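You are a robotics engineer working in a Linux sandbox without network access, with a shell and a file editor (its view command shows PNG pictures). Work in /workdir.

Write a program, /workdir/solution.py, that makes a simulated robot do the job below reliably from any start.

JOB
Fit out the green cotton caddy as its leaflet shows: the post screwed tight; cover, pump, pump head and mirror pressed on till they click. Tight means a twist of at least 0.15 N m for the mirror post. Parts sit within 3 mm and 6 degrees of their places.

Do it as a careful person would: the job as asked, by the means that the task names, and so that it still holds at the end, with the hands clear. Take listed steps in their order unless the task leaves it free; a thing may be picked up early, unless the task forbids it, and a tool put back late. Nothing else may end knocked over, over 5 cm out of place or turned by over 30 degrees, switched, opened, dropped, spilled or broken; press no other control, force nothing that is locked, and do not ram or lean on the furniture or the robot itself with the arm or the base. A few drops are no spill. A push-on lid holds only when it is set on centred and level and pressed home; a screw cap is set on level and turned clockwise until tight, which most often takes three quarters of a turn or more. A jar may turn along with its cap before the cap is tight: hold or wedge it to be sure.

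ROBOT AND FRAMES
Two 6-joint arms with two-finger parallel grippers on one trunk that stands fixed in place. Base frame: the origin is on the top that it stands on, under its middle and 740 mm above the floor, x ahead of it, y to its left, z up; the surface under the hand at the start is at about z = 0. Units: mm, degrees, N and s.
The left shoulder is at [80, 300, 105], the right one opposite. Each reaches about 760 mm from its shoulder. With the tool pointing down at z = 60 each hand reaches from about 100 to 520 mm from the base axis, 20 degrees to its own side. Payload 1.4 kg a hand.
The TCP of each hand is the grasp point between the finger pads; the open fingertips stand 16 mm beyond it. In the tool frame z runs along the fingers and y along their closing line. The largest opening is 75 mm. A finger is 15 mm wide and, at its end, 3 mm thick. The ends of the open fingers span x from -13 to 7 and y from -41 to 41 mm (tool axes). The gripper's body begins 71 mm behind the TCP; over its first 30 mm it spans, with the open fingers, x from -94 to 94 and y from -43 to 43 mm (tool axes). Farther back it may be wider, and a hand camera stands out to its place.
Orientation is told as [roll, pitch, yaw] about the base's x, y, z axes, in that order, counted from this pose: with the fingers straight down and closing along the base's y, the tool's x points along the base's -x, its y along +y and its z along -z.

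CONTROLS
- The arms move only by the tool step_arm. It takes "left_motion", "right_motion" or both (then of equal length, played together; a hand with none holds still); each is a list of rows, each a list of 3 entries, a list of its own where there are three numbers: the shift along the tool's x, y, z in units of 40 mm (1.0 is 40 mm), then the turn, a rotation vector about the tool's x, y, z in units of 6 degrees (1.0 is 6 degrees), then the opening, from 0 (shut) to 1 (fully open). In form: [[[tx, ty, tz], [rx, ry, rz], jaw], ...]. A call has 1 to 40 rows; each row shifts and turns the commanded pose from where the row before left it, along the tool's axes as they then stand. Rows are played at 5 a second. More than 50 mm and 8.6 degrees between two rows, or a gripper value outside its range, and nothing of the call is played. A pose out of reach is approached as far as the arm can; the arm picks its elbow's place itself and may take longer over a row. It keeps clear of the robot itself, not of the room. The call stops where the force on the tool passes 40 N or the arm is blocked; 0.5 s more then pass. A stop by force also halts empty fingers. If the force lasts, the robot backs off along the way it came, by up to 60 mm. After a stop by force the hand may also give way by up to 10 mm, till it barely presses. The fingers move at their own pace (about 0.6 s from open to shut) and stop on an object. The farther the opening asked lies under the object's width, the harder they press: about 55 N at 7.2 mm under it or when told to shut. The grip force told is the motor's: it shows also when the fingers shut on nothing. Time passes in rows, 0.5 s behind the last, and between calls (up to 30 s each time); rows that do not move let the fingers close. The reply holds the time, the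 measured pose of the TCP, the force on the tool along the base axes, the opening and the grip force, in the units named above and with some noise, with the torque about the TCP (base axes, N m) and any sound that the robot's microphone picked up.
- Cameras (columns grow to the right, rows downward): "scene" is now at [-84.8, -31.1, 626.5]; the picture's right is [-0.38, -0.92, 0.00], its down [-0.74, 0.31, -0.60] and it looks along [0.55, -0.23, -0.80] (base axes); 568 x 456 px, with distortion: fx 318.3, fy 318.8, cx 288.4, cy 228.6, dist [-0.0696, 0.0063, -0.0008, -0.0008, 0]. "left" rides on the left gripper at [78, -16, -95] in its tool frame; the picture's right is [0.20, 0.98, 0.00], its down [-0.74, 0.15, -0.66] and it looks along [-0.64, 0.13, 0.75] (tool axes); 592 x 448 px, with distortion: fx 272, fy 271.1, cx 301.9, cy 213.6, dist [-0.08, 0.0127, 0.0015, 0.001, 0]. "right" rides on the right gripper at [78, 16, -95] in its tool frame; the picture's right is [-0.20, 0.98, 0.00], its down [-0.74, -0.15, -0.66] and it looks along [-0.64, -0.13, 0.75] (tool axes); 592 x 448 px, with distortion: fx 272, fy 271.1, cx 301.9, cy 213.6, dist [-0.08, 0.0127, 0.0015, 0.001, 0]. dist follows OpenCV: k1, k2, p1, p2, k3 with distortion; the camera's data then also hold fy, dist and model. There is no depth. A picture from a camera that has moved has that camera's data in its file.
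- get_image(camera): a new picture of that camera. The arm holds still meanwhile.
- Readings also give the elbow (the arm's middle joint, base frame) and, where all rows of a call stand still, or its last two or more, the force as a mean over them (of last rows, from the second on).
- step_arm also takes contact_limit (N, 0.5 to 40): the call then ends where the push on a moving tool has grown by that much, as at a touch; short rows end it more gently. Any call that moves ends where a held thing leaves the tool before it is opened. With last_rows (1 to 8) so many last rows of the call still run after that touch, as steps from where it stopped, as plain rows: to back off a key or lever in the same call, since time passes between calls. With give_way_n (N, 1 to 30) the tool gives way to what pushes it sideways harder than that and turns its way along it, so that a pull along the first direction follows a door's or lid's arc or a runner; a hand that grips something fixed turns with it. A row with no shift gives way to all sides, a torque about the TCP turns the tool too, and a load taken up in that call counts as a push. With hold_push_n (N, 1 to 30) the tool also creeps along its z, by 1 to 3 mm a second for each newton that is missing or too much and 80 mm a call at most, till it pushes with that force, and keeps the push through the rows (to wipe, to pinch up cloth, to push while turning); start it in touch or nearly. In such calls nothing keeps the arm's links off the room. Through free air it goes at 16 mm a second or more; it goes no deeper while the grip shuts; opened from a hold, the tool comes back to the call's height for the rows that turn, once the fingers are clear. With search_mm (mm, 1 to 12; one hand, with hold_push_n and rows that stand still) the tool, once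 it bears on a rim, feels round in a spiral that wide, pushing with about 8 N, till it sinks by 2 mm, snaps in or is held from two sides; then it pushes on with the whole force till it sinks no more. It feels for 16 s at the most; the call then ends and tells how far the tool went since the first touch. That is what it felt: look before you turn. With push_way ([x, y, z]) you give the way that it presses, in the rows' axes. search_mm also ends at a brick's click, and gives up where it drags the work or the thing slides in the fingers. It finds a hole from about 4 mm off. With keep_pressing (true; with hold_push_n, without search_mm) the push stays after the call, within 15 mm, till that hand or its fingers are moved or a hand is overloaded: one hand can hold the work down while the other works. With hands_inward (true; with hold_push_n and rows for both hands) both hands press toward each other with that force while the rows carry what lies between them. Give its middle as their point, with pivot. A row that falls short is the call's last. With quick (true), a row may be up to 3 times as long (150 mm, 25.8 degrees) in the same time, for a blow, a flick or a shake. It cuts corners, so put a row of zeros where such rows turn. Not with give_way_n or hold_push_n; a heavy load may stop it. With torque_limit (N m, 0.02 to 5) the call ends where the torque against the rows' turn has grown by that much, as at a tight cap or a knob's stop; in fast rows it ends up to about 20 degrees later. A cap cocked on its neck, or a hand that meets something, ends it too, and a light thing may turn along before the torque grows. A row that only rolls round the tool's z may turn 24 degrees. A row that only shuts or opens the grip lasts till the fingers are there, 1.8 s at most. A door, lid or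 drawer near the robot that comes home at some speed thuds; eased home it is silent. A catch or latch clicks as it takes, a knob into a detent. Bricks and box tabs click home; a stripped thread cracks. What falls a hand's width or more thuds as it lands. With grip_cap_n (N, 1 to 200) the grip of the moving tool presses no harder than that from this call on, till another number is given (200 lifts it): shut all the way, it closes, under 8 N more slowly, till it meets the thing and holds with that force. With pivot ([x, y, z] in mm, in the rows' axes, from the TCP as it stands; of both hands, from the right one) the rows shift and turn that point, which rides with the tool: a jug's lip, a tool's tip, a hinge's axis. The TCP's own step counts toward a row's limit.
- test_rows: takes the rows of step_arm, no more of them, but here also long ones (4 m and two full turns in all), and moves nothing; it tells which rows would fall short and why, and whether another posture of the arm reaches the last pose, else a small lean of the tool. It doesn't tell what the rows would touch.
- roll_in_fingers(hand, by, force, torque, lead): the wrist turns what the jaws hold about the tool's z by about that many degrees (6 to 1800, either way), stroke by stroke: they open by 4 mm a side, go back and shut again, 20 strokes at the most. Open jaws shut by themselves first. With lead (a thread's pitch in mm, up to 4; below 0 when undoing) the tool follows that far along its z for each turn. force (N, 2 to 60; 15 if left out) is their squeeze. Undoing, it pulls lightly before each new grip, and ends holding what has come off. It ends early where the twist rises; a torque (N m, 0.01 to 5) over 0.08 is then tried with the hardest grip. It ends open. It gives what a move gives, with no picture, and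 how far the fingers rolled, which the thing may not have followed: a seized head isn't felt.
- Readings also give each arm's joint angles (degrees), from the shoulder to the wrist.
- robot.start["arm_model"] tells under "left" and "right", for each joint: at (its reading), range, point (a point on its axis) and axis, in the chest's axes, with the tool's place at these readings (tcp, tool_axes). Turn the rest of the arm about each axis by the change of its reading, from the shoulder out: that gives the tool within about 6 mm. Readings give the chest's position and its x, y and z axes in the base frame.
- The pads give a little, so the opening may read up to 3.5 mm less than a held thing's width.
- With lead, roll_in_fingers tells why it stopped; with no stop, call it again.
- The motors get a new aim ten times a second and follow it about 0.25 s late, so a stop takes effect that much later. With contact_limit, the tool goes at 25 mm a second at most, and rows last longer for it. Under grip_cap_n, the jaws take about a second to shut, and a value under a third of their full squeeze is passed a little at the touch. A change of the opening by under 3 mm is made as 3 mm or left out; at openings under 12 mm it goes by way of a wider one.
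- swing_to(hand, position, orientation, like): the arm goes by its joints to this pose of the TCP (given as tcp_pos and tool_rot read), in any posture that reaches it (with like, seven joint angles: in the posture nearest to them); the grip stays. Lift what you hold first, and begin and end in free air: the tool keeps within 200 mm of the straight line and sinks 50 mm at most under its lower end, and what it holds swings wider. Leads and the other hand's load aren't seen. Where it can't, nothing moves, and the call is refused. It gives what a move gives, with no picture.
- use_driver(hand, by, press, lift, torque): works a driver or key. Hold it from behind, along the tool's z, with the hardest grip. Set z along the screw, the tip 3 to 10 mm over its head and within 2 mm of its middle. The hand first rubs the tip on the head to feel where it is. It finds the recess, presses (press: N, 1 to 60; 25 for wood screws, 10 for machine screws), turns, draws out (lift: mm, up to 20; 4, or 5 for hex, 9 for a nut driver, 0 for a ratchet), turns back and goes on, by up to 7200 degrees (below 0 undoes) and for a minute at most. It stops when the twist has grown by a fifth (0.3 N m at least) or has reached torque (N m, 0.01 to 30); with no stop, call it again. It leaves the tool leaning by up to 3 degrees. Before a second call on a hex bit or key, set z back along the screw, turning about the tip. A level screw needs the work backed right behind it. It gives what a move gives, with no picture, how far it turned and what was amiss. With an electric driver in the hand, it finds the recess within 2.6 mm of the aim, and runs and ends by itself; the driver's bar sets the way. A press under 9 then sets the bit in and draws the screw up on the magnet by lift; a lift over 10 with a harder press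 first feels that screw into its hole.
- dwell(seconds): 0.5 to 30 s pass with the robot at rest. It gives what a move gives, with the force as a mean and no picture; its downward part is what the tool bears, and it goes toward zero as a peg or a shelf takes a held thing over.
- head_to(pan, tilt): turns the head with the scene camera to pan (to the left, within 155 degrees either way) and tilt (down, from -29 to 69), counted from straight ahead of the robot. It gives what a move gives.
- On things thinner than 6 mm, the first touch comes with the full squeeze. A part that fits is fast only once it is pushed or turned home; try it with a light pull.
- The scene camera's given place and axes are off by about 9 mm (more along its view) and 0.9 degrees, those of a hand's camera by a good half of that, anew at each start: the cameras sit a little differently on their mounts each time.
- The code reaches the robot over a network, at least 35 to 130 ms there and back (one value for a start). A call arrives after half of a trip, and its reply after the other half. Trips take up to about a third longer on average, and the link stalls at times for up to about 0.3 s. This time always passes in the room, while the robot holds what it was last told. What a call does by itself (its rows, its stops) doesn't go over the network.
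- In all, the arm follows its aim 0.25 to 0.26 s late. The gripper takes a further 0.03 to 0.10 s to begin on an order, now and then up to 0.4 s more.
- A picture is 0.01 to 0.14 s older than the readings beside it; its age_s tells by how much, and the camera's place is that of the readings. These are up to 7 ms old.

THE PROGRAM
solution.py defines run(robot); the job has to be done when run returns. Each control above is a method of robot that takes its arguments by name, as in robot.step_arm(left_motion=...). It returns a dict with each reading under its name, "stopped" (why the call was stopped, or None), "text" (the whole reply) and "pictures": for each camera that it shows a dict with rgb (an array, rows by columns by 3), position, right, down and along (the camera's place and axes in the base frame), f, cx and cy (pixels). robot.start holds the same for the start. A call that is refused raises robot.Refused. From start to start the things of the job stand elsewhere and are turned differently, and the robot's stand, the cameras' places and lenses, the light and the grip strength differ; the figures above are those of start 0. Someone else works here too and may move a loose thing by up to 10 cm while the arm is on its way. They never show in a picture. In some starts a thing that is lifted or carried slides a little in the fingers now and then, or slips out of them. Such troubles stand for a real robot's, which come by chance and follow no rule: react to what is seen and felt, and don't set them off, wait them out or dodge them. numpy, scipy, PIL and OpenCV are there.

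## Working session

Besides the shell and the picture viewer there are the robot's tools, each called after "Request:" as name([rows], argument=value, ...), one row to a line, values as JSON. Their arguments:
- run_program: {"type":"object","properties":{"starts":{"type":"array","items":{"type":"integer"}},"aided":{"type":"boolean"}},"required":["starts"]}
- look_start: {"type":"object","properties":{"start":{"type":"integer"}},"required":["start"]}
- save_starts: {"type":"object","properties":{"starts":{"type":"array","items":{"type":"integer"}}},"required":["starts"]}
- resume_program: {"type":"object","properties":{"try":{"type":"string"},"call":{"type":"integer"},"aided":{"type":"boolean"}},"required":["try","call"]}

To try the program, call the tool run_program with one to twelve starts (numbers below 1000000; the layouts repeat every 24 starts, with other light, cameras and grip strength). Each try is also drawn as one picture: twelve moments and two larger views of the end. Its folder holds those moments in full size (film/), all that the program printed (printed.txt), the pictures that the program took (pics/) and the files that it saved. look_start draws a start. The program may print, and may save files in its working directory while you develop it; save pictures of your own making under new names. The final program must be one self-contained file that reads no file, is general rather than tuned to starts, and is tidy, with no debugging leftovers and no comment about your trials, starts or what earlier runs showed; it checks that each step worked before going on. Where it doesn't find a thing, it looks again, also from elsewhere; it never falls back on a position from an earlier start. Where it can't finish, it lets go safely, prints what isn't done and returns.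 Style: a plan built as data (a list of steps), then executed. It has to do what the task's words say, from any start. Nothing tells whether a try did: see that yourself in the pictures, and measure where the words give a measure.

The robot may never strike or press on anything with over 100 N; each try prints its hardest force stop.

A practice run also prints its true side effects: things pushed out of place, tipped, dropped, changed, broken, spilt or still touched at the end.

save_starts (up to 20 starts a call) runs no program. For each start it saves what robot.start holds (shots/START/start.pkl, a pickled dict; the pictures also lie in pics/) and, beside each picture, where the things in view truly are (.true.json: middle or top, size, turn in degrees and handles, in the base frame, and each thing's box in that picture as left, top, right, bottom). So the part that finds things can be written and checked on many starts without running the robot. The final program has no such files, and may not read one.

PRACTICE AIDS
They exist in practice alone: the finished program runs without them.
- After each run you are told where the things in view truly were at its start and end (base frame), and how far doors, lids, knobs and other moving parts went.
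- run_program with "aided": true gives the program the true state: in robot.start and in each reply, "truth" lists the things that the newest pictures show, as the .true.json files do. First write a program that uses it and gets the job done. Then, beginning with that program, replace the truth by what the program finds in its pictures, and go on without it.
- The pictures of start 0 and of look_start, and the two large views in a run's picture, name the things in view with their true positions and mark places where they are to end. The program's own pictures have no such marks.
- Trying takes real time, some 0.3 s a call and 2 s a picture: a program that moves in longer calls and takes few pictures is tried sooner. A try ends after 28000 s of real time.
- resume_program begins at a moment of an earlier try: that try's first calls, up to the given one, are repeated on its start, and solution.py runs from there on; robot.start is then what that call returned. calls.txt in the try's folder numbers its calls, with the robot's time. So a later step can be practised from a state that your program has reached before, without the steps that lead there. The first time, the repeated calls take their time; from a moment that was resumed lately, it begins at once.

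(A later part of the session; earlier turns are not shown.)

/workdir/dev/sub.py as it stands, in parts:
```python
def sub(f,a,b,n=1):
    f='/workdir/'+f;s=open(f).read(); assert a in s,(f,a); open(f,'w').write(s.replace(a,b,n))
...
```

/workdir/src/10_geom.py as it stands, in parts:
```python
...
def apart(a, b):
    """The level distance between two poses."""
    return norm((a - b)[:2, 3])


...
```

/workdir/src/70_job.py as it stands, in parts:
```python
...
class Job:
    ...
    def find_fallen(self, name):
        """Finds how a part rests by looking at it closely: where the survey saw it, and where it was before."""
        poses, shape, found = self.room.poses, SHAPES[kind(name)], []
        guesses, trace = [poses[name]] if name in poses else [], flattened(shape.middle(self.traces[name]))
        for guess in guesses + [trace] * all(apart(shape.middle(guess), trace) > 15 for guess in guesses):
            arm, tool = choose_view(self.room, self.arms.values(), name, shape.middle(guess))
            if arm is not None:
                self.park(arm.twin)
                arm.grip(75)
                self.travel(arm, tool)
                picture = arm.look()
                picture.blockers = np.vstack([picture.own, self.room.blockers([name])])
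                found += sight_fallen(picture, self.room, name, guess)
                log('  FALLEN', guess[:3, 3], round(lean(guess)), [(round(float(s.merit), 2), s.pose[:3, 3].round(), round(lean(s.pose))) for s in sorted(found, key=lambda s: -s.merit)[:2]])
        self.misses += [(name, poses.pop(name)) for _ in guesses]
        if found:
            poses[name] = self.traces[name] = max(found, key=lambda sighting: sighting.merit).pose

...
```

```bash
cd /workdir; sed -n 238,322p src/70_job.py; cat src/55_choice.py
```

```text
                raise Trouble('the %s is not where it was' % step.host)
        elif not seen:
            raise Trouble('the caddy is not where it was')
        if first and seen and caddy.seen > 150:
            self.move_caddy(flattened(caddy.pose))
        return flattened(shift @ seat, (shift @ seat)[2, 3])

    def see_part(self, picture, name, width, least):
        """Measures a part where it stands; gives the match, or None if less than this share of its edges shows."""
        frame = self.room.poses[name]
        flat = lies(frame) or name != 'cup' and GRIPS[kind(name)].turns is not None
        leaning = 4 * (not lies(frame) and (name in ('brush', 'spatula') or lean(frame) > 7))
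        turns = (0, -30, 30) if name == 'bottle' and width > 3 and not lies(frame) else (0,)
        match = max((self.measure(picture, name, [width, width, .6, leaning, leaning, 1.5 * width * flat],
                                  frame @ spin(2, turn)) for turn in turns), key=lambda match: match.edges)
        log('  part', name, twist(inv(frame) @ match.pose), np.round(match[1:], 2).tolist())
        if match.edges > least and match.seen > 30:
            self.room.poses[name] = raised(match.pose, frame[2, 3] - match.pose[2, 3])
            return match

    def see_held(self, picture):
        """Measures the held part in the fingers, and notices when it has slid there."""
        hold = self.hold
        guess = picture.tool @ hold.anchor
        about = guess @ pose((0, 0, hold.grip.height), (0, 0, heading(hold.choice.grasp @ spin(2, 90)) + 90))
        edge_on = hold.grip.width < 6
        match, slid = (self.measure(picture, hold.name, spread, guess, about)
                       for spread in ([1, .5, .6, 1.2, 2.5, 1], [3, .7, .6 if edge_on else 6, 2, 8, 1]))
        log('  held', twist(inv(about) @ match.pose @ inv(guess) @ about), np.round(match[1:3], 2).tolist(), 'wide', twist(inv(about) @ slid.pose @ inv(guess) @ about), round(slid.edges, 2), hold.arm.reading('width'))
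        if slid.edges > match.edges + .1:
            log('  SLID')
            match, hold.anchor = slid, inv(picture.tool) @ slid.pose
        if match.edges < .3 or hold.lost():
            raise Trouble('the %s is not in the hand as it should be' % hold.name)
        hold.pose = inv(picture.tool) @ match.pose

    def line_up(self, step, first=False):
        """Looks at the held part and at its seat; gives the seat."""
        picture = self.hold.arm.look()
        self.see_held(picture)
        return self.see_seat(picture, step, first)

    def inspect(self, arm, step):
        """Looks whether a part that was let go sits on its seat."""
        picture = arm.look()
        seat = self.see_seat(picture, step, True)
        guess = pose((seat - self.seat(step))[:3, 3]) @ self.room.poses[step.part]
        match = self.measure(picture, step.part, [1, 1, 3, 1.5, 1.5, 1], guess)
        log('  seated', twist(inv(guess) @ match.pose), np.round(match[1:], 2).tolist())
        if match.edges < .28 or (match.pose - guess)[2, 3] > 4.5:
            self.fitted.remove(step.part)
            self.fallen.append(step.part)
            del self.room.poses[step.part]
            raise Trouble('the %s does not sit in its place' % step.part)

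    # ---- handling

    def headroom(self, arm, tool, name):
        """How far to raise the tool from a grip on this part for the fingers to be over it, as far as the arm can."""
        over = (SHAPES[kind(name)].hull - [0, 0, GRIPS[kind(name)].height]) @ self.room.poses[name][2, :3]
        heights = np.arange(over.max() + 25, 0, -3)
        return next((h for h in heights if arm.margin(arm.joints_for(raised(tool, h))) > 2.5), 0)

    def chooser(self, step, seat):
        return lambda arms: choose(self.room, arms, step, seat, self.attempt)

    def approach(self, name, chooser):
        """Brings a hand over a part, and chooses anew while what it sees there differs much; gives the last choice."""
        poses, opening, arm = self.room.poses, GRIPS[kind(name)].width + SPARE, None
        for _ in range(4):
            choice = chooser([arm]) or chooser([arm.twin]) if arm else chooser(self.arms.values())
            if choice is None:
                self.misses.append((name, poses[name]))
                raise Trouble('no hand can bring the %s to its place' % name)
            log('STEP' if arm is None else ' replan', name, choice.arm.side, 'tilt', round(lean(choice.grasp @ DOWN)), 'cost', round(choice.cost, 1), 'goal', choice.goal[:3, 3], round(lean(choice.goal)))
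            arm, planned = choice.arm, poses[name] @ choice.grasp
            bearable = tightness(self.room, arm, planned, opening, 20, [name]) + 1
            self.park(arm.twin)
            for lookout in arm.tool_at(LOOKOUTS[arm.side]) if arm.rests < 3 else ():
                self.travel(arm, lookout, wanted=40)
                arm.settle(lookout)
            arm.grip(opening)
            self.travel(arm, raised(planned, self.headroom(arm, planned, name)))
            self.look_over(arm, name)
            grasp = poses[name] @ choice.grasp
# ---------------------------------------------------------------- choosing a grasp

# A choice: the tool's poses in the part's frame where it is taken and where it is set down, and the pose it goes to.
Choice = namedtuple('Choice', 'cost arm grasp release goal')
SPARE = 12      # how much wider than a part the fingers open
TILTS = (10, 5, 15, 0, 20, 25, 30, 35)
PRESSER = Grip(0, 0, 16, 20)        # the shut fingers, pressing with their tips


def cheapest(choices):
    return min(choices, key=lambda choice: choice.cost, default=None)


def grip_pose(grip, turn, tilt, roll=0):
    return tool_pose((0, 0, grip.height), turn, tilt, roll) @ pose((0, 0, -grip.depth))


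def tightness(room, arm, tool, opening, lift, without):
    """How awkward it is to have the hand at this pose and lift it from there; infinite where that cannot be."""
    joints = arm.joints_for(np.array([raised(tool, height) for height in np.linspace(0, lift, 3)]))
    margin, points = arm.margin(joints).min(), hand_points(arm, opening)
    if margin < 2.5:
        return np.inf
    floor = moved(tool, points[points[:, 2] < -15])[:, 2].min()
    wide = min(floor, room.clearance(arm, joints, points[len(FINGERS):], without)) / 2
    gap = min(wide, room.clearance(arm, joints, points[:len(FINGERS)], without))
    near = apart(tool, arm.foot) < 240 or apart(tool, np.eye(4)) < 260
    if gap < .3 or near and not arm.clears_robot(arm.joints_for(raised(tool, -4))):
        return np.inf
    return max(0, 12 / (gap + 1) - 1) + max(0, 7 - margin) / 4


def best_turn(room, arm, grip, leaning, frame, lift, spare, without, swing=0):
    """The cheapest way to have the hand on a part at this pose, and lift it: the cost and the tool's pose there.

    leaning holds the tool's tilt and roll, spare the extra opening and swing the turn wished, from straight outward.
    """
    wished, best = arm.bearing(frame) - heading(frame) + swing, (np.inf, None)
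    turns = wished - swing + np.arange(-105, 106, 15) if grip.turns is None else grip.turns
    for turn in sorted(turns, key=lambda turn: abs(wrap(turn - wished))):
        tool = frame @ grip_pose(grip, turn, *leaning)
        cost = (wrap(turn - wished) / 60) ** 2 + (10 * tool[2, 1]) ** 2 * (lean(frame) > 7)
        if cost < best[0]:
            cost += tightness(room, arm, tool, grip.width + spare, lift, without)
            best = (cost, tool) if cost < best[0] else best
    return best


def lift_from(frame):
    """How far a part at this pose is lifted before it is carried."""
    return max(20, RACK_TOP + 12 - frame[2, 3]) if frame[2, 3] > 2 and not lies(frame) else 20


def choose(room, arms, step, seat, attempt=0):
    """The cheapest choice for taking a step's part and setting it on the seat; later attempts prefer other ones."""
    name, screwed = step.part, step.finish == 'screw'
    grip, frame, random, choices = GRIPS[kind(name)], room.poses[name], np.random.default_rng(attempt), []
    entry = 14 if step.finish == 'slide' else step.rims[0]
    low = raised(seat, step.rims[0] - entry)
    arms = [arm for arm in arms if arm.side == 'right' or not screwed]
    for roll, arm, tilt in product(grip.rolls, arms, (0,) if screwed else TILTS):
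        reach = max(apart(frame, arm.foot), apart(seat, arm.foot))
        cost = abs(tilt - 8) / 12 + abs(roll) / 10 + reach / 200 + min(attempt, 2) * random.random()
        if not choices or cost < cheapest(choices).cost:
            taking, grasp = best_turn(room, arm, grip, (tilt, roll), frame, lift_from(frame) + 5, SPARE, [name])
            if grasp is not None:
                setting, release = best_turn(room, arm, grip, (tilt, roll), low, entry + 14, 7, [name], 75 * screwed)
                if release is not None:
                    choices.append(Choice(cost + taking + setting, arm, inv(frame) @ grasp, inv(low) @ release, seat))
    return cheapest(choices)


def side_choices(room, arms, name, frame, tilts, goals, lift):
    """The choices for taking a lying part, with the tool at these tilts from its axis, to one of the goals."""
    grip, up = GRIPS[kind(name)], np.degrees(np.arctan2(frame[2, 1], frame[2, 0]))
    grip = grip._replace(depth=max(grip.depth, 20 - frame[2, 3] - grip.height * frame[2, 2]))
    for arm, tilt, side in product(arms, tilts, (1, -1)):
        tool = grip_pose(grip, up + 90 + 90 * side, tilt * side)
        taking = tightness(room, arm, frame @ tool, grip.width + SPARE, 30, [name]) + apart(frame, arm.foot) / 200
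        for goal in goals if np.isfinite(taking) else ():
            setting = tightness(room, arm, goal @ tool, grip.width + SPARE, lift, [name])
            if np.isfinite(setting):
                turn = norm(twist(inv(frame) @ goal)[3:]) / 60
                yield Choice(taking + setting + turn + apart(frame, goal) / 100, arm, tool, tool, goal)


def choose_righting(room, arms, name, spots):
    """The choice for standing a lying part up on one of the spots or, failing that, for laying it so that it can be."""
    shape, frame, tilts = SHAPES[kind(name)], room.poses[name], (55, 62, 70, 48)

    def free(rest):
        goals = [spot @ spin(2, turn) @ rest for spot in spots for turn in range(0, 360, 30)]
        return [goal for goal in goals if room.distances(moved(goal, shape.hull[::3]), [name]).min() > 15]

    upright = free(np.eye(4))
    direct = cheapest(side_choices(room, arms, name, frame, tilts, upright, 50))
    if direct:
        return direct
    turnings = side_choices(room, arms, name, frame, (90, 72, 108), free(shape.lying()), 30)
    for turning in sorted(turnings, key=lambda choice: choice.cost)[:40]:
        if any(choice.cost < 8 for choice in side_choices(room, arms, name, turning.goal, tilts[:2], upright, 50)):
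            return turning


def choose_view(room, arms, name, spot):
    """The arm and the tool's pose for looking down at a part near this spot."""
    grip, options = Grip(63, SHAPES[kind(name)].height + CADDY_TOP, 35, 0), [(np.inf, None, None)]
    for arm, tilt in product(arms, TILTS):
        cost, tool = best_turn(room, arm, grip, (tilt, 0), spot, 0, SPARE, [name])
        options.append((cost + tilt / 10 + apart(spot, arm.foot) / 200, arm, tool))
    return min(options, key=lambda option: option[0])[1:]


def choose_press(room, arm, post):
    """The tool's pose for pressing on the floor of the caddy's far well, clear of the other hand on the post."""
    spot = room.poses['caddy'] @ pose((-100, 0, 4))
    room = Room(room.poses, swing=pose(post, (0, 0, arm.twin.bearing(pose(post)))))
    options = [(cost + (30 - tilt) / 10, tool) for tilt in range(30, 0, -5)
               for cost, tool in [best_turn(room, arm, PRESSER, (tilt, 0), spot, 30, 0, ['caddy'])]]
    return min(options, key=lambda option: option[0])[1], room


def choose_pinch(room, arms, fitted, goal):
    """The arm, the grip and the tool's pose in the caddy's frame for dragging it to the goal by a wall, or None."""
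    caddy, options = room.poses['caddy'], []
    wells = [(step.seat[0], WELLS[step.part]) for step in PLAN if step.part in WELLS and step.part not in fitted]
    for arm, (x, inner), side, turn, tilt in product(arms, wells, (1, -1), (0, 180), TILTS[::2]):
        grip, wall = Grip(CADDY_SIDE - inner, 16, 8, 30, (turn,)), pose((x, side * (CADDY_SIDE + inner) / 2, 0))
        costs, tools = zip(*[best_turn(room, arm, grip, (tilt, 0), frame @ wall, 30, SPARE, ['caddy'])
                             for frame in (caddy, goal)])
        if np.isfinite(costs).all():
            options.append((sum(costs) + abs(x) / 50 + tilt / 20, (arm, grip, inv(caddy) @ tools[0])))
    return min(options, key=lambda option: option[0], default=(0, None))[1]
```

```bash
cd /workdir; cat dev/f1.py; cat dev/x8.py; cat dev/resume.py; cat src/25_things.py src/27_plan.py
```

```text
from show import *
import re
ims=[];runs=sys.argv[1].split(',')
for run in [r.split('/')[-1] for k in runs for r in glob.glob(f'/workdir/runs/{k}_*')]:
    L=load(run);lines=open(f'/workdir/runs/{run}/out.txt').read().split('\n');part=None;todo=[]
    for l in lines:
        m=re.search(r'DROPPED (\w+( \d(?= \d+ \d+ \[))?)',l)
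        if m:part=m[1]
        if 'RESULT' in l:part=None
        if part and 'STEP' in l:fresh=True
        m=part and re.match(r'\[(\d+) \d+\]   part %s \['%part,l)
        if m and fresh:todo.append((int(m[1]),part));fresh=False
    for n,part in todo:
        F=[f for f in L['fits'] if f['n']==n and f['name']==kind(part)];f=F[0]
        if part.startswith('pads'):f=F[-1]
        p=pic(L,f['pics'][0]);C=[g for g in L['fits'] if g['name']=='caddy' and g['n']<=n and g['pics'][0]['tool'] is not None]
        room=Room(caddy=flattened(C[-1]['match'][0])) if C else Room()
        t0=time.time();found=sorted(sight_fallen(p,room,part,f['guess']),key=lambda s:-s.merit);sh=SHAPES[kind(part)]
        tr=[(t['centre'],t['tilt']) for t in p.truth if NAMES.get(t['name'])==kind(part)]
        best=found[0] if found else None
        other=[s for s in found if s.pose[:3,2]@best.pose[:3,2]<.9]
        print(run,n,part,'true',tr,'guess',round(lean(f['guess'])),'|',best and (round(float(best.merit),2),round(lean(best.pose)),round(float(sh.bottom(best.pose)),1),moved(best.pose,np.array([0,0,sh.height/2])).round()),'next',other and (round(float(other[0].merit),2),round(lean(other[0].pose))),'%.0fs'%(time.time()-t0),flush=True)
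        if best:
            im=np.ascontiguousarray(draw(p,[(sh,best.pose)],3,25,250));cv2.putText(im,'%s %d'%(run[:3],n),(4,14),0,.5,(0,255,255));ims.append(im)
mosaic(ims,6,sys.argv[2])
# lets the step's part fall somewhere on its way, then lets the job recover
def truth_of(job,name):
    job.overview();return [(t['centre'],t['tilt'],t['yaw']) for t in STATE['last'] if NAMES.get(t['name'])==kind(name)]
_place=Job.place;DUE=set()
def _dropping(job,step):
    if step.part in DUE:
        DUE.discard(step.part);hold,arm=job.hold,job.hold.arm
        legs=job.room.route(arm,raised(hold.tool_for(job.seat(step)),step.rims[0]+16),hold.load(),12);path=np.vstack(legs)
        k=1+int(RNG.random()*len(path)*.85);arm.play(path[:k]);at=hold.foot();arm.grip(hold.grip.width+16);arm.shut(hold.grip.force)
        log('DROPPED',step.part,k,len(path),at);raise Trouble('dev drop')
    return _place(job,step)
Job.place=_dropping
_survey=Job.survey
def _survey2(job):
    _survey(job);n=STATE.get('part')
    if n:log('  TRUE',n,[(t['centre'],t['tilt']) for t in STATE['truth'].get([a for a,v in NAMES.items() if v==kind(n)][0],[])],'seen',n in job.room.poses and (SHAPES[kind(n)].middle(job.room.poses[n])[:2,3],round(lean(job.room.poses[n]))))
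Job.survey=_survey2
def main(robot):
    global RNG
    job,first=restore(robot);RNG=np.random.default_rng(int(robot.start['t']*10)+SEED)
    for k in range(first,LAST):
        step=PLAN[k];STATE['quiet']=[a for a,v in NAMES.items() if v==kind(step.part)][0];STATE['part']=step.part
        if step.host!='caddy' and step.host not in job.fitted:continue
        if k in DROP:DUE.add(step.part)
        try:job.persist(job.do,step);log('RESULT ok',step.part)
        except Trouble as e:
            log('RESULT FAILED',step.part,e);job.stand_back();job.fitted.append(step.part);job.room.poses.setdefault(step.part,pose((900,900,0)))
    job.stand_back()
# resume.py run:k[@time] ...: appends the snapshots to solution.py and prints the calls to resume from
import sys,pickle,zlib,base64
S=[]
for a in sys.argv[1:]:
    r,k=a.split(':');k,*t=k.split('@');s=pickle.load(open(f'/workdir/runs/{r}/log.pkl','rb'))['snaps'][int(k)];S.append(s)
    import re;t=float(t[0]) if t else float(re.search(r'\[\d+ (\d+)\] SNAP %s\n'%k,open(f'/workdir/runs/{r}/out.txt').read())[1])
    rows=[l.split() for l in open(f'/workdir/runs/{r}/calls.txt') if l[0].isdigit()];print(r,[' '.join(x) for x in rows if abs(float(x[1])-t)<1.1])
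open('/workdir/solution.py','a').write('\nRESUME=%r\n'%base64.b64encode(zlib.compress(pickle.dumps(S))))
def spatula_shape():
    cuts = [(z, half, 2, .5, 0, 0) for z, half in ((0, 6.2), (60, 6.2), (68.3, 8.9), (81.4, 8.9), (87.7, 4.9))]
    return Shape(*[Solid(a, b, 'orange', rims=(a is cuts[0], b is cuts[-1])) for a, b in zip(cuts, cuts[1:])])


SMOOTH = (False, False)
DISC = pose((0, 0, 48)) @ spin(0, 90)
SHAPES = {
    'caddy': Shape(block(0, 17.1, 135, 42.9, 'green', 13),
                   drum(4.2, 17.1, 29.8, 'green', at=(-97, 0), bore=True),
                   drum(4.2, 17.1, 27.8, 'green', at=(-28, 0), bore=True),
                   block(4.2, 17.1, 20.9, 20.9, 'green', at=(34, 0), bore=True),
                   drum(4.2, 17.1, 6.2, 'green', at=(79, -28.2), bore=True, rims=(False, True)),
                   block(4.2, 17.1, 7, 2.4, 'green', at=(114, -28.2), bore=True, rims=(False, True)),
                   drum(17.1, 31, 2.5, 'brass', at=(99, 13))),
    'rack': Shape(block(0, 43.5, 104, 23, 'wood', 1)),
    'dish': Shape(drum(0, 12.3, 25.7, 'pink'), drum(2.5, 12.3, 23, 'pink', bore=True)),
    'post': Shape(drum(0, 12.2, 11.9, 'brass'), drum(12.2, 69.3, 4.8, 'brass'), drum(69.3, 87, 10.7, 'brass'),
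                  drum(87, 96, 2.8, 'brass')),
    'bottle': Shape(block(0, 57, 19.6, 19.6, 'amber', 1.5), drum(57, 68.3, 10.4, 'amber'),
                    drum(57, 68.3, 5.6, 'amber', bore=True, rims=(False, True))),
    'pot': Shape(drum(0, 29.5, 26.8, 'wood'), drum(29.5, 39, 24.3, 'wood'), drum(3, 39, 21.4, 'wood', bore=True)),
    'tube': Shape(drum(0, 77.5, 28.8, 'clear')),
    'pads': Shape(drum(0, 29, 25, 'cotton')),
    'bundle': Shape(drum(0, 19, 18.5, 'cotton', rims=(True, False)), drum(19, 52.5, 20.2, 'blue'),
                    drum(52.5, 71.5, 18.5, 'cotton', rims=(False, True))),
    'pump': Shape(drum(0, 40, 2, 'white'), drum(40, 54.2, 14.5, 'white'), drum(54.2, 60.2, 6.2, 'white'),
                  drum(60.2, 68.5, 3.8, 'white')),
    'cover': Shape(drum(0, 53.3, 26.8, 'clear')),
    'head': Shape(drum(0, 12.4, 9, 'black'), drum(12.4, 20.6, 16.8, 'black')),
    'lid': Shape(drum(0, 7, 25, 'wood'), drum(7, 12.5, 28.8, 'wood'), drum(12.5, 27.2, 8.7, 'wood')),
    'spatula': spatula_shape(),
    'brush': Shape(drum(0, 62, 5.6, 'purple'), drum(62, 77, 6.5, 'brass'),
                   drum(77, 95.7, 6.8, 'tan', 11.6, rims=SMOOTH), drum(95.7, 101.4, 11.6, 'tan', 10.7, rims=SMOOTH),
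                   drum(101.4, 107, 10.7, 'tan', 3.9, rims=SMOOTH)),
    'mirror': Shape(drum(0, 17, 6.8, 'black', rims=(True, False)), drum(-4.7, 4.7, 31.6, 'black', frame=DISC),
                    drum(-5.2, 5.2, 28.7, 'glass', frame=DISC)),
    'leaflet': Shape(block(0, 303, 1.5, 211, 'white', frame=spin(1, 33))),
    'cup': Shape(drum(0, 50, 22, 'teal')),
    # the room that a hand and its wrist need to turn the post
    'swing': Shape(drum(125, 300, 105, 'black'), drum(190, 330, 80, 'black', at=(55, 0))),
}


# ---------------------------------------------------------------- the plan

# A grip: the width between the fingers, the height on the part's axis at which they meet it, how far beyond the TCP
# that is, the squeeze (N), and the turns about the axis (None: any) and sideways rolls that leave it the same grip.
Grip = namedtuple('Grip', 'width height depth force turns rolls', defaults=(None, (0,)))
GRIPS = {
    'dish': Grip(52, 11, 10, 20),
    'post': Grip(22, 78, 3, 30),
    'pot': Grip(54, 27, 7, 25),
    'bottle': Grip(40, 47, 3, 30, (0, 90, 180, 270)),
    'tube': Grip(58, 66, 2, 15),
    'pads': Grip(50, 25, 8, 6),
    'bundle': Grip(41, 57, 3, 12),
    'pump': Grip(29, 50.5, 9, 50),
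    'cover': Grip(54, 42, 3, 30),
    'head': Grip(34, 16.5, 6, 50),
    'lid': Grip(18, 22.5, 8, 20),
    'spatula': Grip(4, 72, 2, 25, (0, 180)),
    'brush': Grip(23, 95, 2, 20),
    'mirror': Grip(64, 48, 0, 50, (90, 270), (0, 12, -12, 24, -24)),
}

# A step: the part, the thing that takes it, its seat in that thing's frame, the heights over the seat at which it has
# to pass a rim, and how it is finished: set down, let slide down a tube, pressed till it clicks or screwed tight.
Step = namedtuple('Step', 'part host seat rims finish')
PLAN = [
    Step('dish', 'caddy', (99, 13, 19), (13,), 'set'),
    Step('post', 'caddy', (99, 13, 22.4), (10,), 'screw'),
    Step('pot', 'caddy', (-28, 0, 5), (13,), 'set'),
    Step('bottle', 'caddy', (34, 0, 5), (13,), 'set'),
    Step('tube', 'caddy', (-97, 0, 5), (13,), 'set'),
    Step('pads 1', 'tube', (0, 0, 4), (74,), 'slide'),
    Step('pads 2', 'tube', (0, 0, 34), (44,), 'slide'),
    Step('bundle', 'pot', (0, 0, 4), (36,), 'set'),
    Step('pump', 'bottle', (0, 0, 18), (51, 11), 'press'),
    Step('cover', 'pot', (0, 0, 30), (46, 10), 'press'),
    Step('head', 'pump', (0, 0, 61), (9,), 'press'),
    Step('lid', 'tube', (0, 0, 71), (7,), 'set'),
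    Step('spatula', 'caddy', (114, -28.2, 3), (15,), 'set'),
    Step('brush', 'caddy', (79, -28.2, 3), (15,), 'set'),
    Step('mirror', 'post', (0, 0, 87), (10,), 'press'),
]
PLAY = {'tube': .6, 'pot': .8, 'bottle': 1.2, 'pump': 1.3, 'post': .8}   # how far a host may stand off its seat
WELLS = {'tube': 29.8, 'pot': 27.8, 'bottle': 20.9}     # half the width of each part's well
CADDY_SIDE, CADDY_TOP, RACK_TOP = 42.9, 17.1, 44
RACK_SEATS = {'pump': pose((-78, 0, 4)), 'brush': pose((-28, 0, 24)), 'spatula': pose((22, 0, 24)),
              'mirror': pose((79, 0, 44), (0, 0, 90))}
```

```bash
cd /workdir; sed -n 322,334p src/70_job.py; cd dev; timeout 550 python f1.py 042,034 a.png 2>&1 | cut -c1-220
```

```text
            grasp = poses[name] @ choice.grasp
            if apart(grasp, planned) < 8 and norm(twist(inv(planned) @ grasp)[3:]) < 8:
                if tightness(self.room, arm, grasp, opening, 20, [name]) < bearable:
                    return choice
        raise Trouble('the %s is seen differently from each side' % name)

    def look_over(self, arm, name):
        """Measures the part under a hand, and its neighbours."""
        poses = self.room.poses
        if not self.attempt:
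            self.watch()
        picture = arm.look()
        for other in LOOSE + list(RACK_SEATS):
042_start88 124 dish true [([442.0, -68.0, 7.0], 0)] guess 0 | (2.33, 0, 0.0, array([445., -54.,   6.])) next [] 4s
042_start88 172 post true [([305.0, -171.0, 49.0], 0)] guess 0 | (2.1, 0, 0.0, array([ 307., -155.,   48.])) next (1.53, 31) 4s
042_start88 307 pot true [([471.0, 0.0, 20.0], 0)] guess 0 | (1.76, 0, 0.0, array([477.,  11.,  20.])) next [] 4s
042_start88 357 bottle true [([386.0, -4.0, 20.0], 90)] guess 90 | (2.24, 86, 0.0, array([390.,  10.,  22.])) next (1.4, 8) 5s
042_start88 383 bottle true [([391.0, -10.0, 20.0], 90)] guess 90 | (2.23, 91, 0.0, array([396.,   6.,  20.])) next (1.79, 90) 6s
042_start88 407 bottle true [([476.0, 5.0, 35.0], 180)] guess 0 | (1.84, 105, 17.1, array([486.,  22.,  42.])) next (1.75, 0) 5s
042_start88 437 bottle true [([476.0, 5.0, 35.0], 180)] guess 0 | (1.83, 105, 17.1, array([486.,  23.,  42.])) next (1.75, 0) 5s
042_start88 452 bottle true [([476.0, 5.0, 35.0], 180)] guess 90 | (1.88, 12, 0.0, array([491.,  17.,  38.])) next (1.56, 89) 5s
042_start88 481 tube true [([287.0, 129.0, 39.0], 0)] guess 0 | (2.21, 0, 0.0, array([296., 143.,  39.])) next (1.85, 43) 3s
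034_start55 353 pads 1 true [([290.0, 232.0, 15.0], 0), ([379.0, 225.0, 15.0], 0)] guess 0 | (2.54, 0, 0.0, array([297., 217.,  15.])) next (2.01, 31) 2s
034_start55 401 pads 2 true [([285.0, 50.0, 24.0], 0), ([239.0, 114.0, 15.0], 0)] guess 0 | (2.53, 0, 0.0, array([247.,  99.,  14.])) next [] 3s
034_start55 455 bundle true [([489.0, 83.0, 36.0], 0)] guess 0 | (1.36, 0, 0.0, array([498.,  71.,  36.])) next [] 3s
034_start55 546 cover true [([377.0, -52.0, 27.0], 90)] guess 90 | (2.3, 90, -0.0, array([386., -62.,  27.])) next (1.68, 25) 4s
034_start55 573 cover true [([380.0, -97.0, 27.0], 90)] guess 90 | (1.78, 92, 0.0, array([ 393., -113.,   27.])) next [] 3s
034_start55 597 cover true [([468.0, -104.0, 27.0], 0)] guess 0 | (2.07, 0, 0.0, array([ 479., -114.,   27.])) next [] 4s
034_start55 659 head true [([361.0, -89.0, 11.0], 0)] guess 0 | (1.93, 0, 0.0, array([ 371., -101.,   10.])) next [] 3s
034_start55 710 lid true [([283.0, 182.0, 14.0], 0)] guess 0 | (2.26, 0, 0.0, array([290., 168.,  14.])) next [] 4s
```

View /workdir/v/a.png

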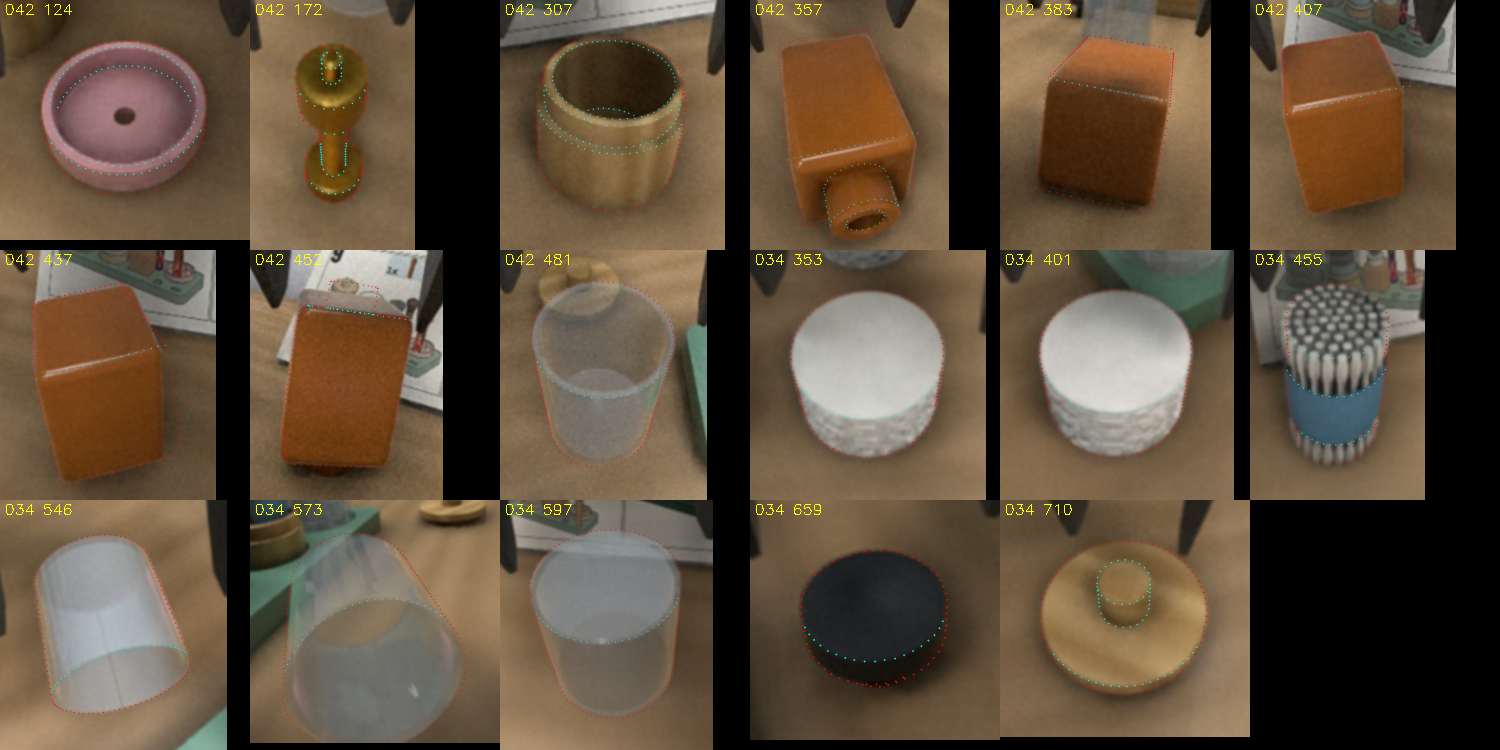

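```bash
cd /workdir; sed -n 334,342p src/70_job.py; sed -i "s/'guess',round(lean(f\['guess'\])),/'guess',round(lean(f['guess'])),'dot',best and round(float(best.pose[:3,2]@f['guess'][:3,2]),2),/" dev/f1.py; cd dev; timeout 550 python f1.py 034,035 a.png 2>&1 | grep -v "guess 0 " | cut -c1-220; grep -h "ENDS\|ends" ../runs/034*/out.txt ../runs/035*/out.txt | head
```

```text
        for other in LOOSE + list(RACK_SEATS):
            if other in poses and other not in self.fitted + [name] and apart(poses[other], poses[name]) < 120:
                self.see_part(picture, other, 3, .5)
        if not (self.see_part(picture, name, 5, .31) or self.see_part(picture, name, 12, .45)):
            if name not in self.fitted:
                self.misses.append((name, poses.pop(name)))
            raise Trouble('the %s is not where it was' % name)

    def grasp(self, name, choice):
034_start55 546 cover true [([377.0, -52.0, 27.0], 90)] guess 90 dot -1.0 | (2.3, 90, -0.0, array([386., -62.,  27.])) next (1.68, 25) 5s
034_start55 573 cover true [([380.0, -97.0, 27.0], 90)] guess 90 dot 1.0 | (1.78, 92, 0.0, array([ 393., -113.,   27.])) next [] 4s
035_start59 630 lid true [([257.0, 102.0, 23.0], 26)] guess 95 dot 0.22 | (2.14, 25, 0.0, array([250.,  98.,  23.])) next (1.75, 23) 3s
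035_start59 643 lid true [([257.0, 102.0, 23.0], 26)] guess 95 dot 0.22 | (2.14, 25, 0.0, array([250.,  98.,  23.])) next (1.78, 24) 3s
[546 1012]   ends -2 4 [np.float64(1.0), np.float64(1.0)]
[551 1024]   ends 5 -2 [np.float64(1.0), np.float64(1.0)]
[573 1061]   ends 13 6 [np.float64(1.0), np.float64(1.0)]
```

```bash
cd /workdir; python - <<'E'
exec(open('/workdir/dev/sub.py').read())
sub('src/70_job.py',"""        self.misses += [(name, poses.pop(name)) for _ in guesses]
        if found:""","""        self.misses += [(name, guess) for guess in guesses if all(apart(guess, seen.pose) > 15 for seen in found)]
        poses.pop(name, None)
        if found:""")
E
echo "SEED=0;LAST=5;DROP=(0,1,2,3,4)" > /tmp/p.py; dev/build.sh dev/x8.py /tmp/p.py; python dev/resume.py 039_start82:0 039_start87:0 039_start88:0 039_start96:0
```

```text
039_start82 ['84 211.8 s step_arm']
039_start87 ['88 211.4 s step_arm', '89 212.2 s step_arm']
039_start88 ['83 208.4 s step_arm', '84 209.1 s step_arm', '85 209.6 s test_rows', '86 209.7 s test_rows', '87 209.8 s test_rows', '88 209.8 s test_rows', '89 209.9 s test_rows', '90 210.0 s test_rows', '91 210.1 s test_rows']
039_start96 ['82 203.6 s step_arm', '83 204.2 s test_rows', '84 204.4 s test_rows', '85 204.6 s test_rows', '86 204.7 s test_rows', '87 204.8 s test_rows', '88 205.0 s test_rows']
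```

Request:
resume_program(try="039_start82", call=84, aided=true)

```text
start 82: the program ran to its end; ended at 1257 s after 668 calls; force stops 0; side effects: none; picture: runs/043_start82/film.png
truly, at the start (base frame, mm): caddy base middle [265.0, -53.0, 16.0], turned -85.0 degrees; ring dish middle [378.0, -96.0, 7.0], turned -89.0 degrees; pad tube middle [226.0, 140.0, 39.0], turned -70.0 degrees; bud pot middle [458.0, -42.0, 20.0], turned -80.0 degrees; toner bottle middle [485.0, 185.0, 35.0], turned -89.0 degrees; cotton pad stack middle [230.0, 244.0, 15.0], turned -82.0 degrees; cotton pad stack middle [318.0, 150.0, 15.0], turned -64.0 degrees; cotton bud bundle middle [413.0, 117.0, 36.0], turned -109.0 degrees; tube lid middle [373.0, 5.0, 14.0], turned -81.0 degrees; face brush middle [364.0, -311.0, 78.0], turned -104.0 degrees; cream spatula middle [412.0, -323.0, 68.0], turned -14.0 degrees; mirror post middle [198.0, -241.0, 49.0], turned -84.0 degrees; toner pump middle [315.0, -300.0, 39.0], turned -104.0 degrees; bud cover middle [468.0, -140.0, 27.0], turned -83.0 degrees; pump head middle [417.0, -220.0, 11.0], turned -79.0 degrees; swivel mirror middle [468.0, -336.0, 84.0], turned -104.0 degrees
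truly, at the end (base frame, mm): caddy base middle [265.0, -53.0, 16.0], turned -85.0 degrees; ring dish middle [286.0, -151.0, 26.0], turned -88.0 degrees; pad tube middle [258.0, 44.0, 44.0], turned -63.0 degrees; bud pot middle [263.0, -26.0, 25.0], turned -17.0 degrees; toner bottle middle [474.0, 178.0, 20.0], turned -83.0 degrees; cotton pad stack middle [230.0, 244.0, 15.0], turned -82.0 degrees; cotton pad stack middle [318.0, 150.0, 15.0], turned -64.0 degrees; cotton bud bundle middle [413.0, 117.0, 36.0], turned -109.0 degrees; tube lid middle [373.0, 5.0, 14.0], turned -81.0 degrees; face brush middle [364.0, -311.0, 78.0], turned -104.0 degrees; cream spatula middle [412.0, -323.0, 68.0], turned -14.0 degrees; mirror post middle [270.0, -251.0, 12.0], turned -180.0 degrees; toner pump middle [315.0, -300.0, 39.0], turned -104.0 degrees; bud cover middle [468.0, -140.0, 27.0], turned -83.0 degrees; pump head middle [417.0, -220.0, 11.0], turned -79.0 degrees; swivel mirror middle [468.0, -336.0, 84.0], turned -104.0 degrees
Trying again: dev drop.
Trying again: dev drop.
Trying again: no hand can bring the post to its place.
Trying again: no hand can bring the post to its place.
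Trying again: no hand can bring the post to its place.
Trying again: no hand can bring the post to its place.
Trying again: dev drop.
Trying again: dev drop.
Trying again: the hand does not get down to the bottle.
Trying again: the hand does not get down to the bottle.
Trying again: the hand does not get down to the bottle.
Trying again: the hand does not get down to the bottle.
Trying again: dev drop.
```

```bash
cd /workdir; grep "DROPPED\|TRUE\|RESULT\|TROUBLE\|Error\|FALLEN\|STEP\|replan\|grasp off\|  down" runs/043_start82/out.txt | cut -c1-200 | head -90
```

```text
[84 212] STEP dish right tilt 10 cost 2.8 goal [ 281.4 -152.8   19. ] 0
[93 225]   grasp off [ 0.1 -0.2 -1.9 -0.1  0.   0.2]
[102 242] DROPPED dish 3 10 [ 350.9 -110.8   28.7]
[102 242] TROUBLE dev drop
[105 248]   TRUE dish [([354.0, -112.0, 7.0], 0)] seen (array([ 339.3, -111.3]), 90)
[109 271]   FALLEN [ 333.4 -109.8   25.5] 90 [(2.28, array([ 348., -113.,    0.]), 0), (2.28, array([ 348., -113.,    0.]), 0)]
[109 271] STEP dish right tilt 10 cost 3.2 goal [ 281.4 -152.8   19. ] 0
[118 283]   grasp off [ 0.2  0.6 -1.2 -0.  -0.   0.2]
[136 306] RESULT ok dish
[136 306] STEP post right tilt 0 cost 2.4 goal [ 281.6 -151.6   22.4] 0
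[146 318]   grasp off [ 0.1  1.3  0.3 -0.2  0.4  0.4]
[155 332] DROPPED post 9 15 [ 248.8 -196.7   38.6]
[155 332] TROUBLE dev drop
[159 341]   TRUE post [([270.0, -251.0, 12.0], 91)] seen (array([ 265.4, -240.2]), 91)
[162 363]   FALLEN [ 266.9 -288.2   11.9] 91 [(1.69, array([ 261., -205.,   14.]), 93), (1.27, array([ 267., -286.,   11.]), 85)]
[165 370]   FALLEN [ 249.2 -196.4    0. ] 0 [(1.69, array([ 261., -205.,   14.]), 93), (1.27, array([ 267., -286.,   11.]), 85)]
[165 370] TROUBLE no hand can bring the post to its place
[171 385]   TRUE post [([270.0, -251.0, 12.0], 91)] seen (array([ 265.2, -251.9]), 91)
[174 405]   FALLEN [ 264.1 -203.9   11.9] 91 [(1.69, array([ 263., -205.,   12.]), 89), (1.68, array([ 263., -205.,   12.]), 91)]
[174 405] TROUBLE no hand can bring the post to its place
[180 420]   TRUE post [([270.0, -251.0, 12.0], 91)] seen (array([ 265.1, -239.9]), 91)
[183 440]   FALLEN [ 266.7 -287.9   11.9] 91 [(1.73, array([ 262., -205.,   13.]), 92), (1.28, array([ 267., -287.,   11.]), 85)]
[183 440] TROUBLE no hand can bring the post to its place
[189 455]   TRUE post [([270.0, -251.0, 12.0], 91)] seen (array([ 264.7, -240.1]), 91)
[192 477]   FALLEN [ 266.2 -288.    11.9] 91 [(1.74, array([ 262., -206.,   14.]), 93), (1.32, array([ 267., -285.,   11.]), 84)]
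[192 477] TROUBLE no hand can bring the post to its place
[198 491]   TRUE post [([270.0, -251.0, 12.0], 91)] seen (array([ 265.1, -240.1]), 91)
[201 511]   FALLEN [ 267.3 -288.    11.9] 91 [(1.72, array([ 262., -205.,   13.]), 92), (1.26, array([ 267., -286.,   11.]), 86)]
[201 511] TROUBLE no hand can bring the post to its place
[201 511] RESULT FAILED post no hand can bring the post to its place
[204 519] STEP pot right tilt 10 cost 3.5 goal [257.5 -26.2   5. ] 0
[217 549]   grasp off [ 0.8 -0.2  0.5 -0.   0.3  0.2]
[226 566] DROPPED pot 16 22 [310.9 -15.9  40.6]
[226 566] TROUBLE dev drop
[230 574]   TRUE pot [([327.0, -13.0, 30.0], 29)] seen (array([324.3, -15.6]), 90)
[234 598]   FALLEN [343.8 -16.6  26.6] 90 [(1.93, array([311., -15.,  13.]), 29), (1.92, array([311., -15.,  13.]), 29)]
[234 598] STEP pot right tilt 30 cost 6.7 goal [257.5 -26.2   5. ] 0
[243 628]   grasp off [ 1.4 -1.  -1.8  0.1 -0.2 -0.1]
[261 654] RESULT ok pot
[261 654] STEP bottle left tilt 10 cost 2.6 goal [263.5 -89.1   5. ] 0
[278 691]   grasp off [ 1.1  0.1 -0.4  0.1  0.1 -0.2]
[287 708] DROPPED bottle 4 37 [482.1 182.1  82.3]
[287 708] TROUBLE dev drop
[290 713]   TRUE bottle [([483.0, 109.0, 20.0], 90)] seen (array([477.4, 105.9]), 90)
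[294 735]   FALLEN [461.1 135.9  19.6] 90 [(2.04, array([463., 138.,  20.]), 89), (2.04, array([463., 138.,  20.]), 89)]
[299 744]   FALLEN [481.5 182.5   0. ] 0 [(2.04, array([463., 138.,  20.]), 89), (2.04, array([463., 138.,  20.]), 89)]
[299 744] STEP bottle left tilt 108 cost 6.6 goal [477.5 147.2  19.6] 90
[308 761]   grasp off [-0.9 -0.4 -2.8 -0.3 -0.  -0.6]
[319 788]   down [-1.5  0.4 -0.   0.   0.  -0. ]
[322 792] STEP bottle left tilt 55 cost 5.9 goal [475.3 181.2   0. ] 0
[331 806]   grasp off [ 6.5 -0.4 -9.   0.2 -0.   0.6]
[333 808]   grasp off [ 6.2 -1.  -9.   0.2  0.3  0.4]
[335 810]   grasp off [ 6.  -1.3 -9.4  0.7  0.3 -0.2]
[335 810] TROUBLE the hand does not get down to the bottle
[341 824]   TRUE bottle [([478.0, 178.0, 20.0], 90)] seen (array([472. , 175.9]), 90)
[345 849]   FALLEN [472.7 141.8  19.6] 90 [(2.23, array([475., 144.,  20.]), 90), (2.22, array([474., 144.,  20.]), 90)]
[345 849] STEP bottle left tilt 55 cost 5.9 goal [475.3 181.2   0. ] 0
[359 886]   grasp off [ 5.5 -0.7 -9.1  0.1 -0.2  0.4]
[361 887]   grasp off [ 5.5 -1.1 -9.1  0.3 -0.   0.2]
[363 889]   grasp off [ 5.6 -1.6 -9.3  0.5 -0.  -0.1]
[363 889] TROUBLE the hand does not get down to the bottle
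[369 904]   TRUE bottle [([478.0, 178.0, 20.0], 90)] seen (array([471.3, 175.6]), 90)
[373 934]   FALLEN [472.5 141.5  19.6] 90 [(2.21, array([474., 144.,  20.]), 90), (2.2, array([474., 144.,  20.]), 90)]
[373 934] STEP bottle left tilt 55 cost 5.9 goal [475.3 181.2   0. ] 0
[387 972]   grasp off [ 5.3 -0.5 -9.6 -0.3 -0.2  0.8]
[389 973]   grasp off [  4.1  -3.3 -10.    1.5  -0.2  -1. ]
[391 975]   grasp off [  5.7  -1.7 -10.4   1.3  -0.1   0. ]
[391 975] TROUBLE the hand does not get down to the bottle
[397 989]   TRUE bottle [([477.0, 178.0, 20.0], 90)] seen (array([470.7, 175.6]), 90)
[401 1019]   FALLEN [472.4 141.5  19.6] 90 [(2.22, array([473., 144.,  20.]), 90), (2.22, array([473., 144.,  20.]), 90)]
[401 1019] STEP bottle left tilt 55 cost 5.9 goal [475.3 181.2   0. ] 0
[415 1056]   grasp off [ 6.5 -0.1 -9.3 -0.3 -0.1  0.2]
[417 1058]   grasp off [  6.3  -2.1 -10.4   0.4   0.3  -0.6]
[419 1060]   grasp off [  6.7  -2.2 -10.9   0.9   0.4  -0.3]
[419 1060] TROUBLE the hand does not get down to the bottle
[425 1074]   TRUE bottle [([475.0, 178.0, 20.0], 90)] seen (array([469.4, 174.9]), 90)
[429 1104]   FALLEN [472.5 140.9  19.6] 90 [(2.23, array([472., 143.,  20.]), 90), (2.23, array([472., 143.,  20.]), 90)]
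[429 1104] STEP bottle left tilt 55 cost 6.0 goal [475.3 181.2   0. ] 0
[443 1139]   grasp off [  6.3  -1.2 -10.   -0.1  -0.1   0.3]
[445 1141]   grasp off [  6.5  -2.9 -11.4   1.1   0.4  -0.5]
[447 1142]   grasp off [  6.6  -2.5 -11.3   1.2   0.4  -0.2]
[447 1142] TROUBLE the hand does not get down to the bottle
[447 1142] RESULT FAILED bottle the hand does not get down to the bottle
[450 1151] STEP tube left tilt 10 cost 1.8 goal [252.6  41.4   5. ] 0
[459 1163]   grasp off [ 0.5 -0.6 -0.6  0.1  0.2  0.1]
[468 1181] DROPPED tube 6 9 [166.2  50.2  29.4]
[468 1181] TROUBLE dev drop
[471 1187]   TRUE tube [([174.0, 53.0, 39.0], 0)] seen (array([170.8,  52.1]), 0)
[474 1210]   FALLEN [170.8  52.1   0. ] 0 [(2.22, array([169.,  50.,   0.]), 0), (2.19, array([168.,  51.,   0.]), 0)]
[474 1210] STEP tube left tilt 5 cost 1.9 goal [252.6  41.4   5. ] 0
```

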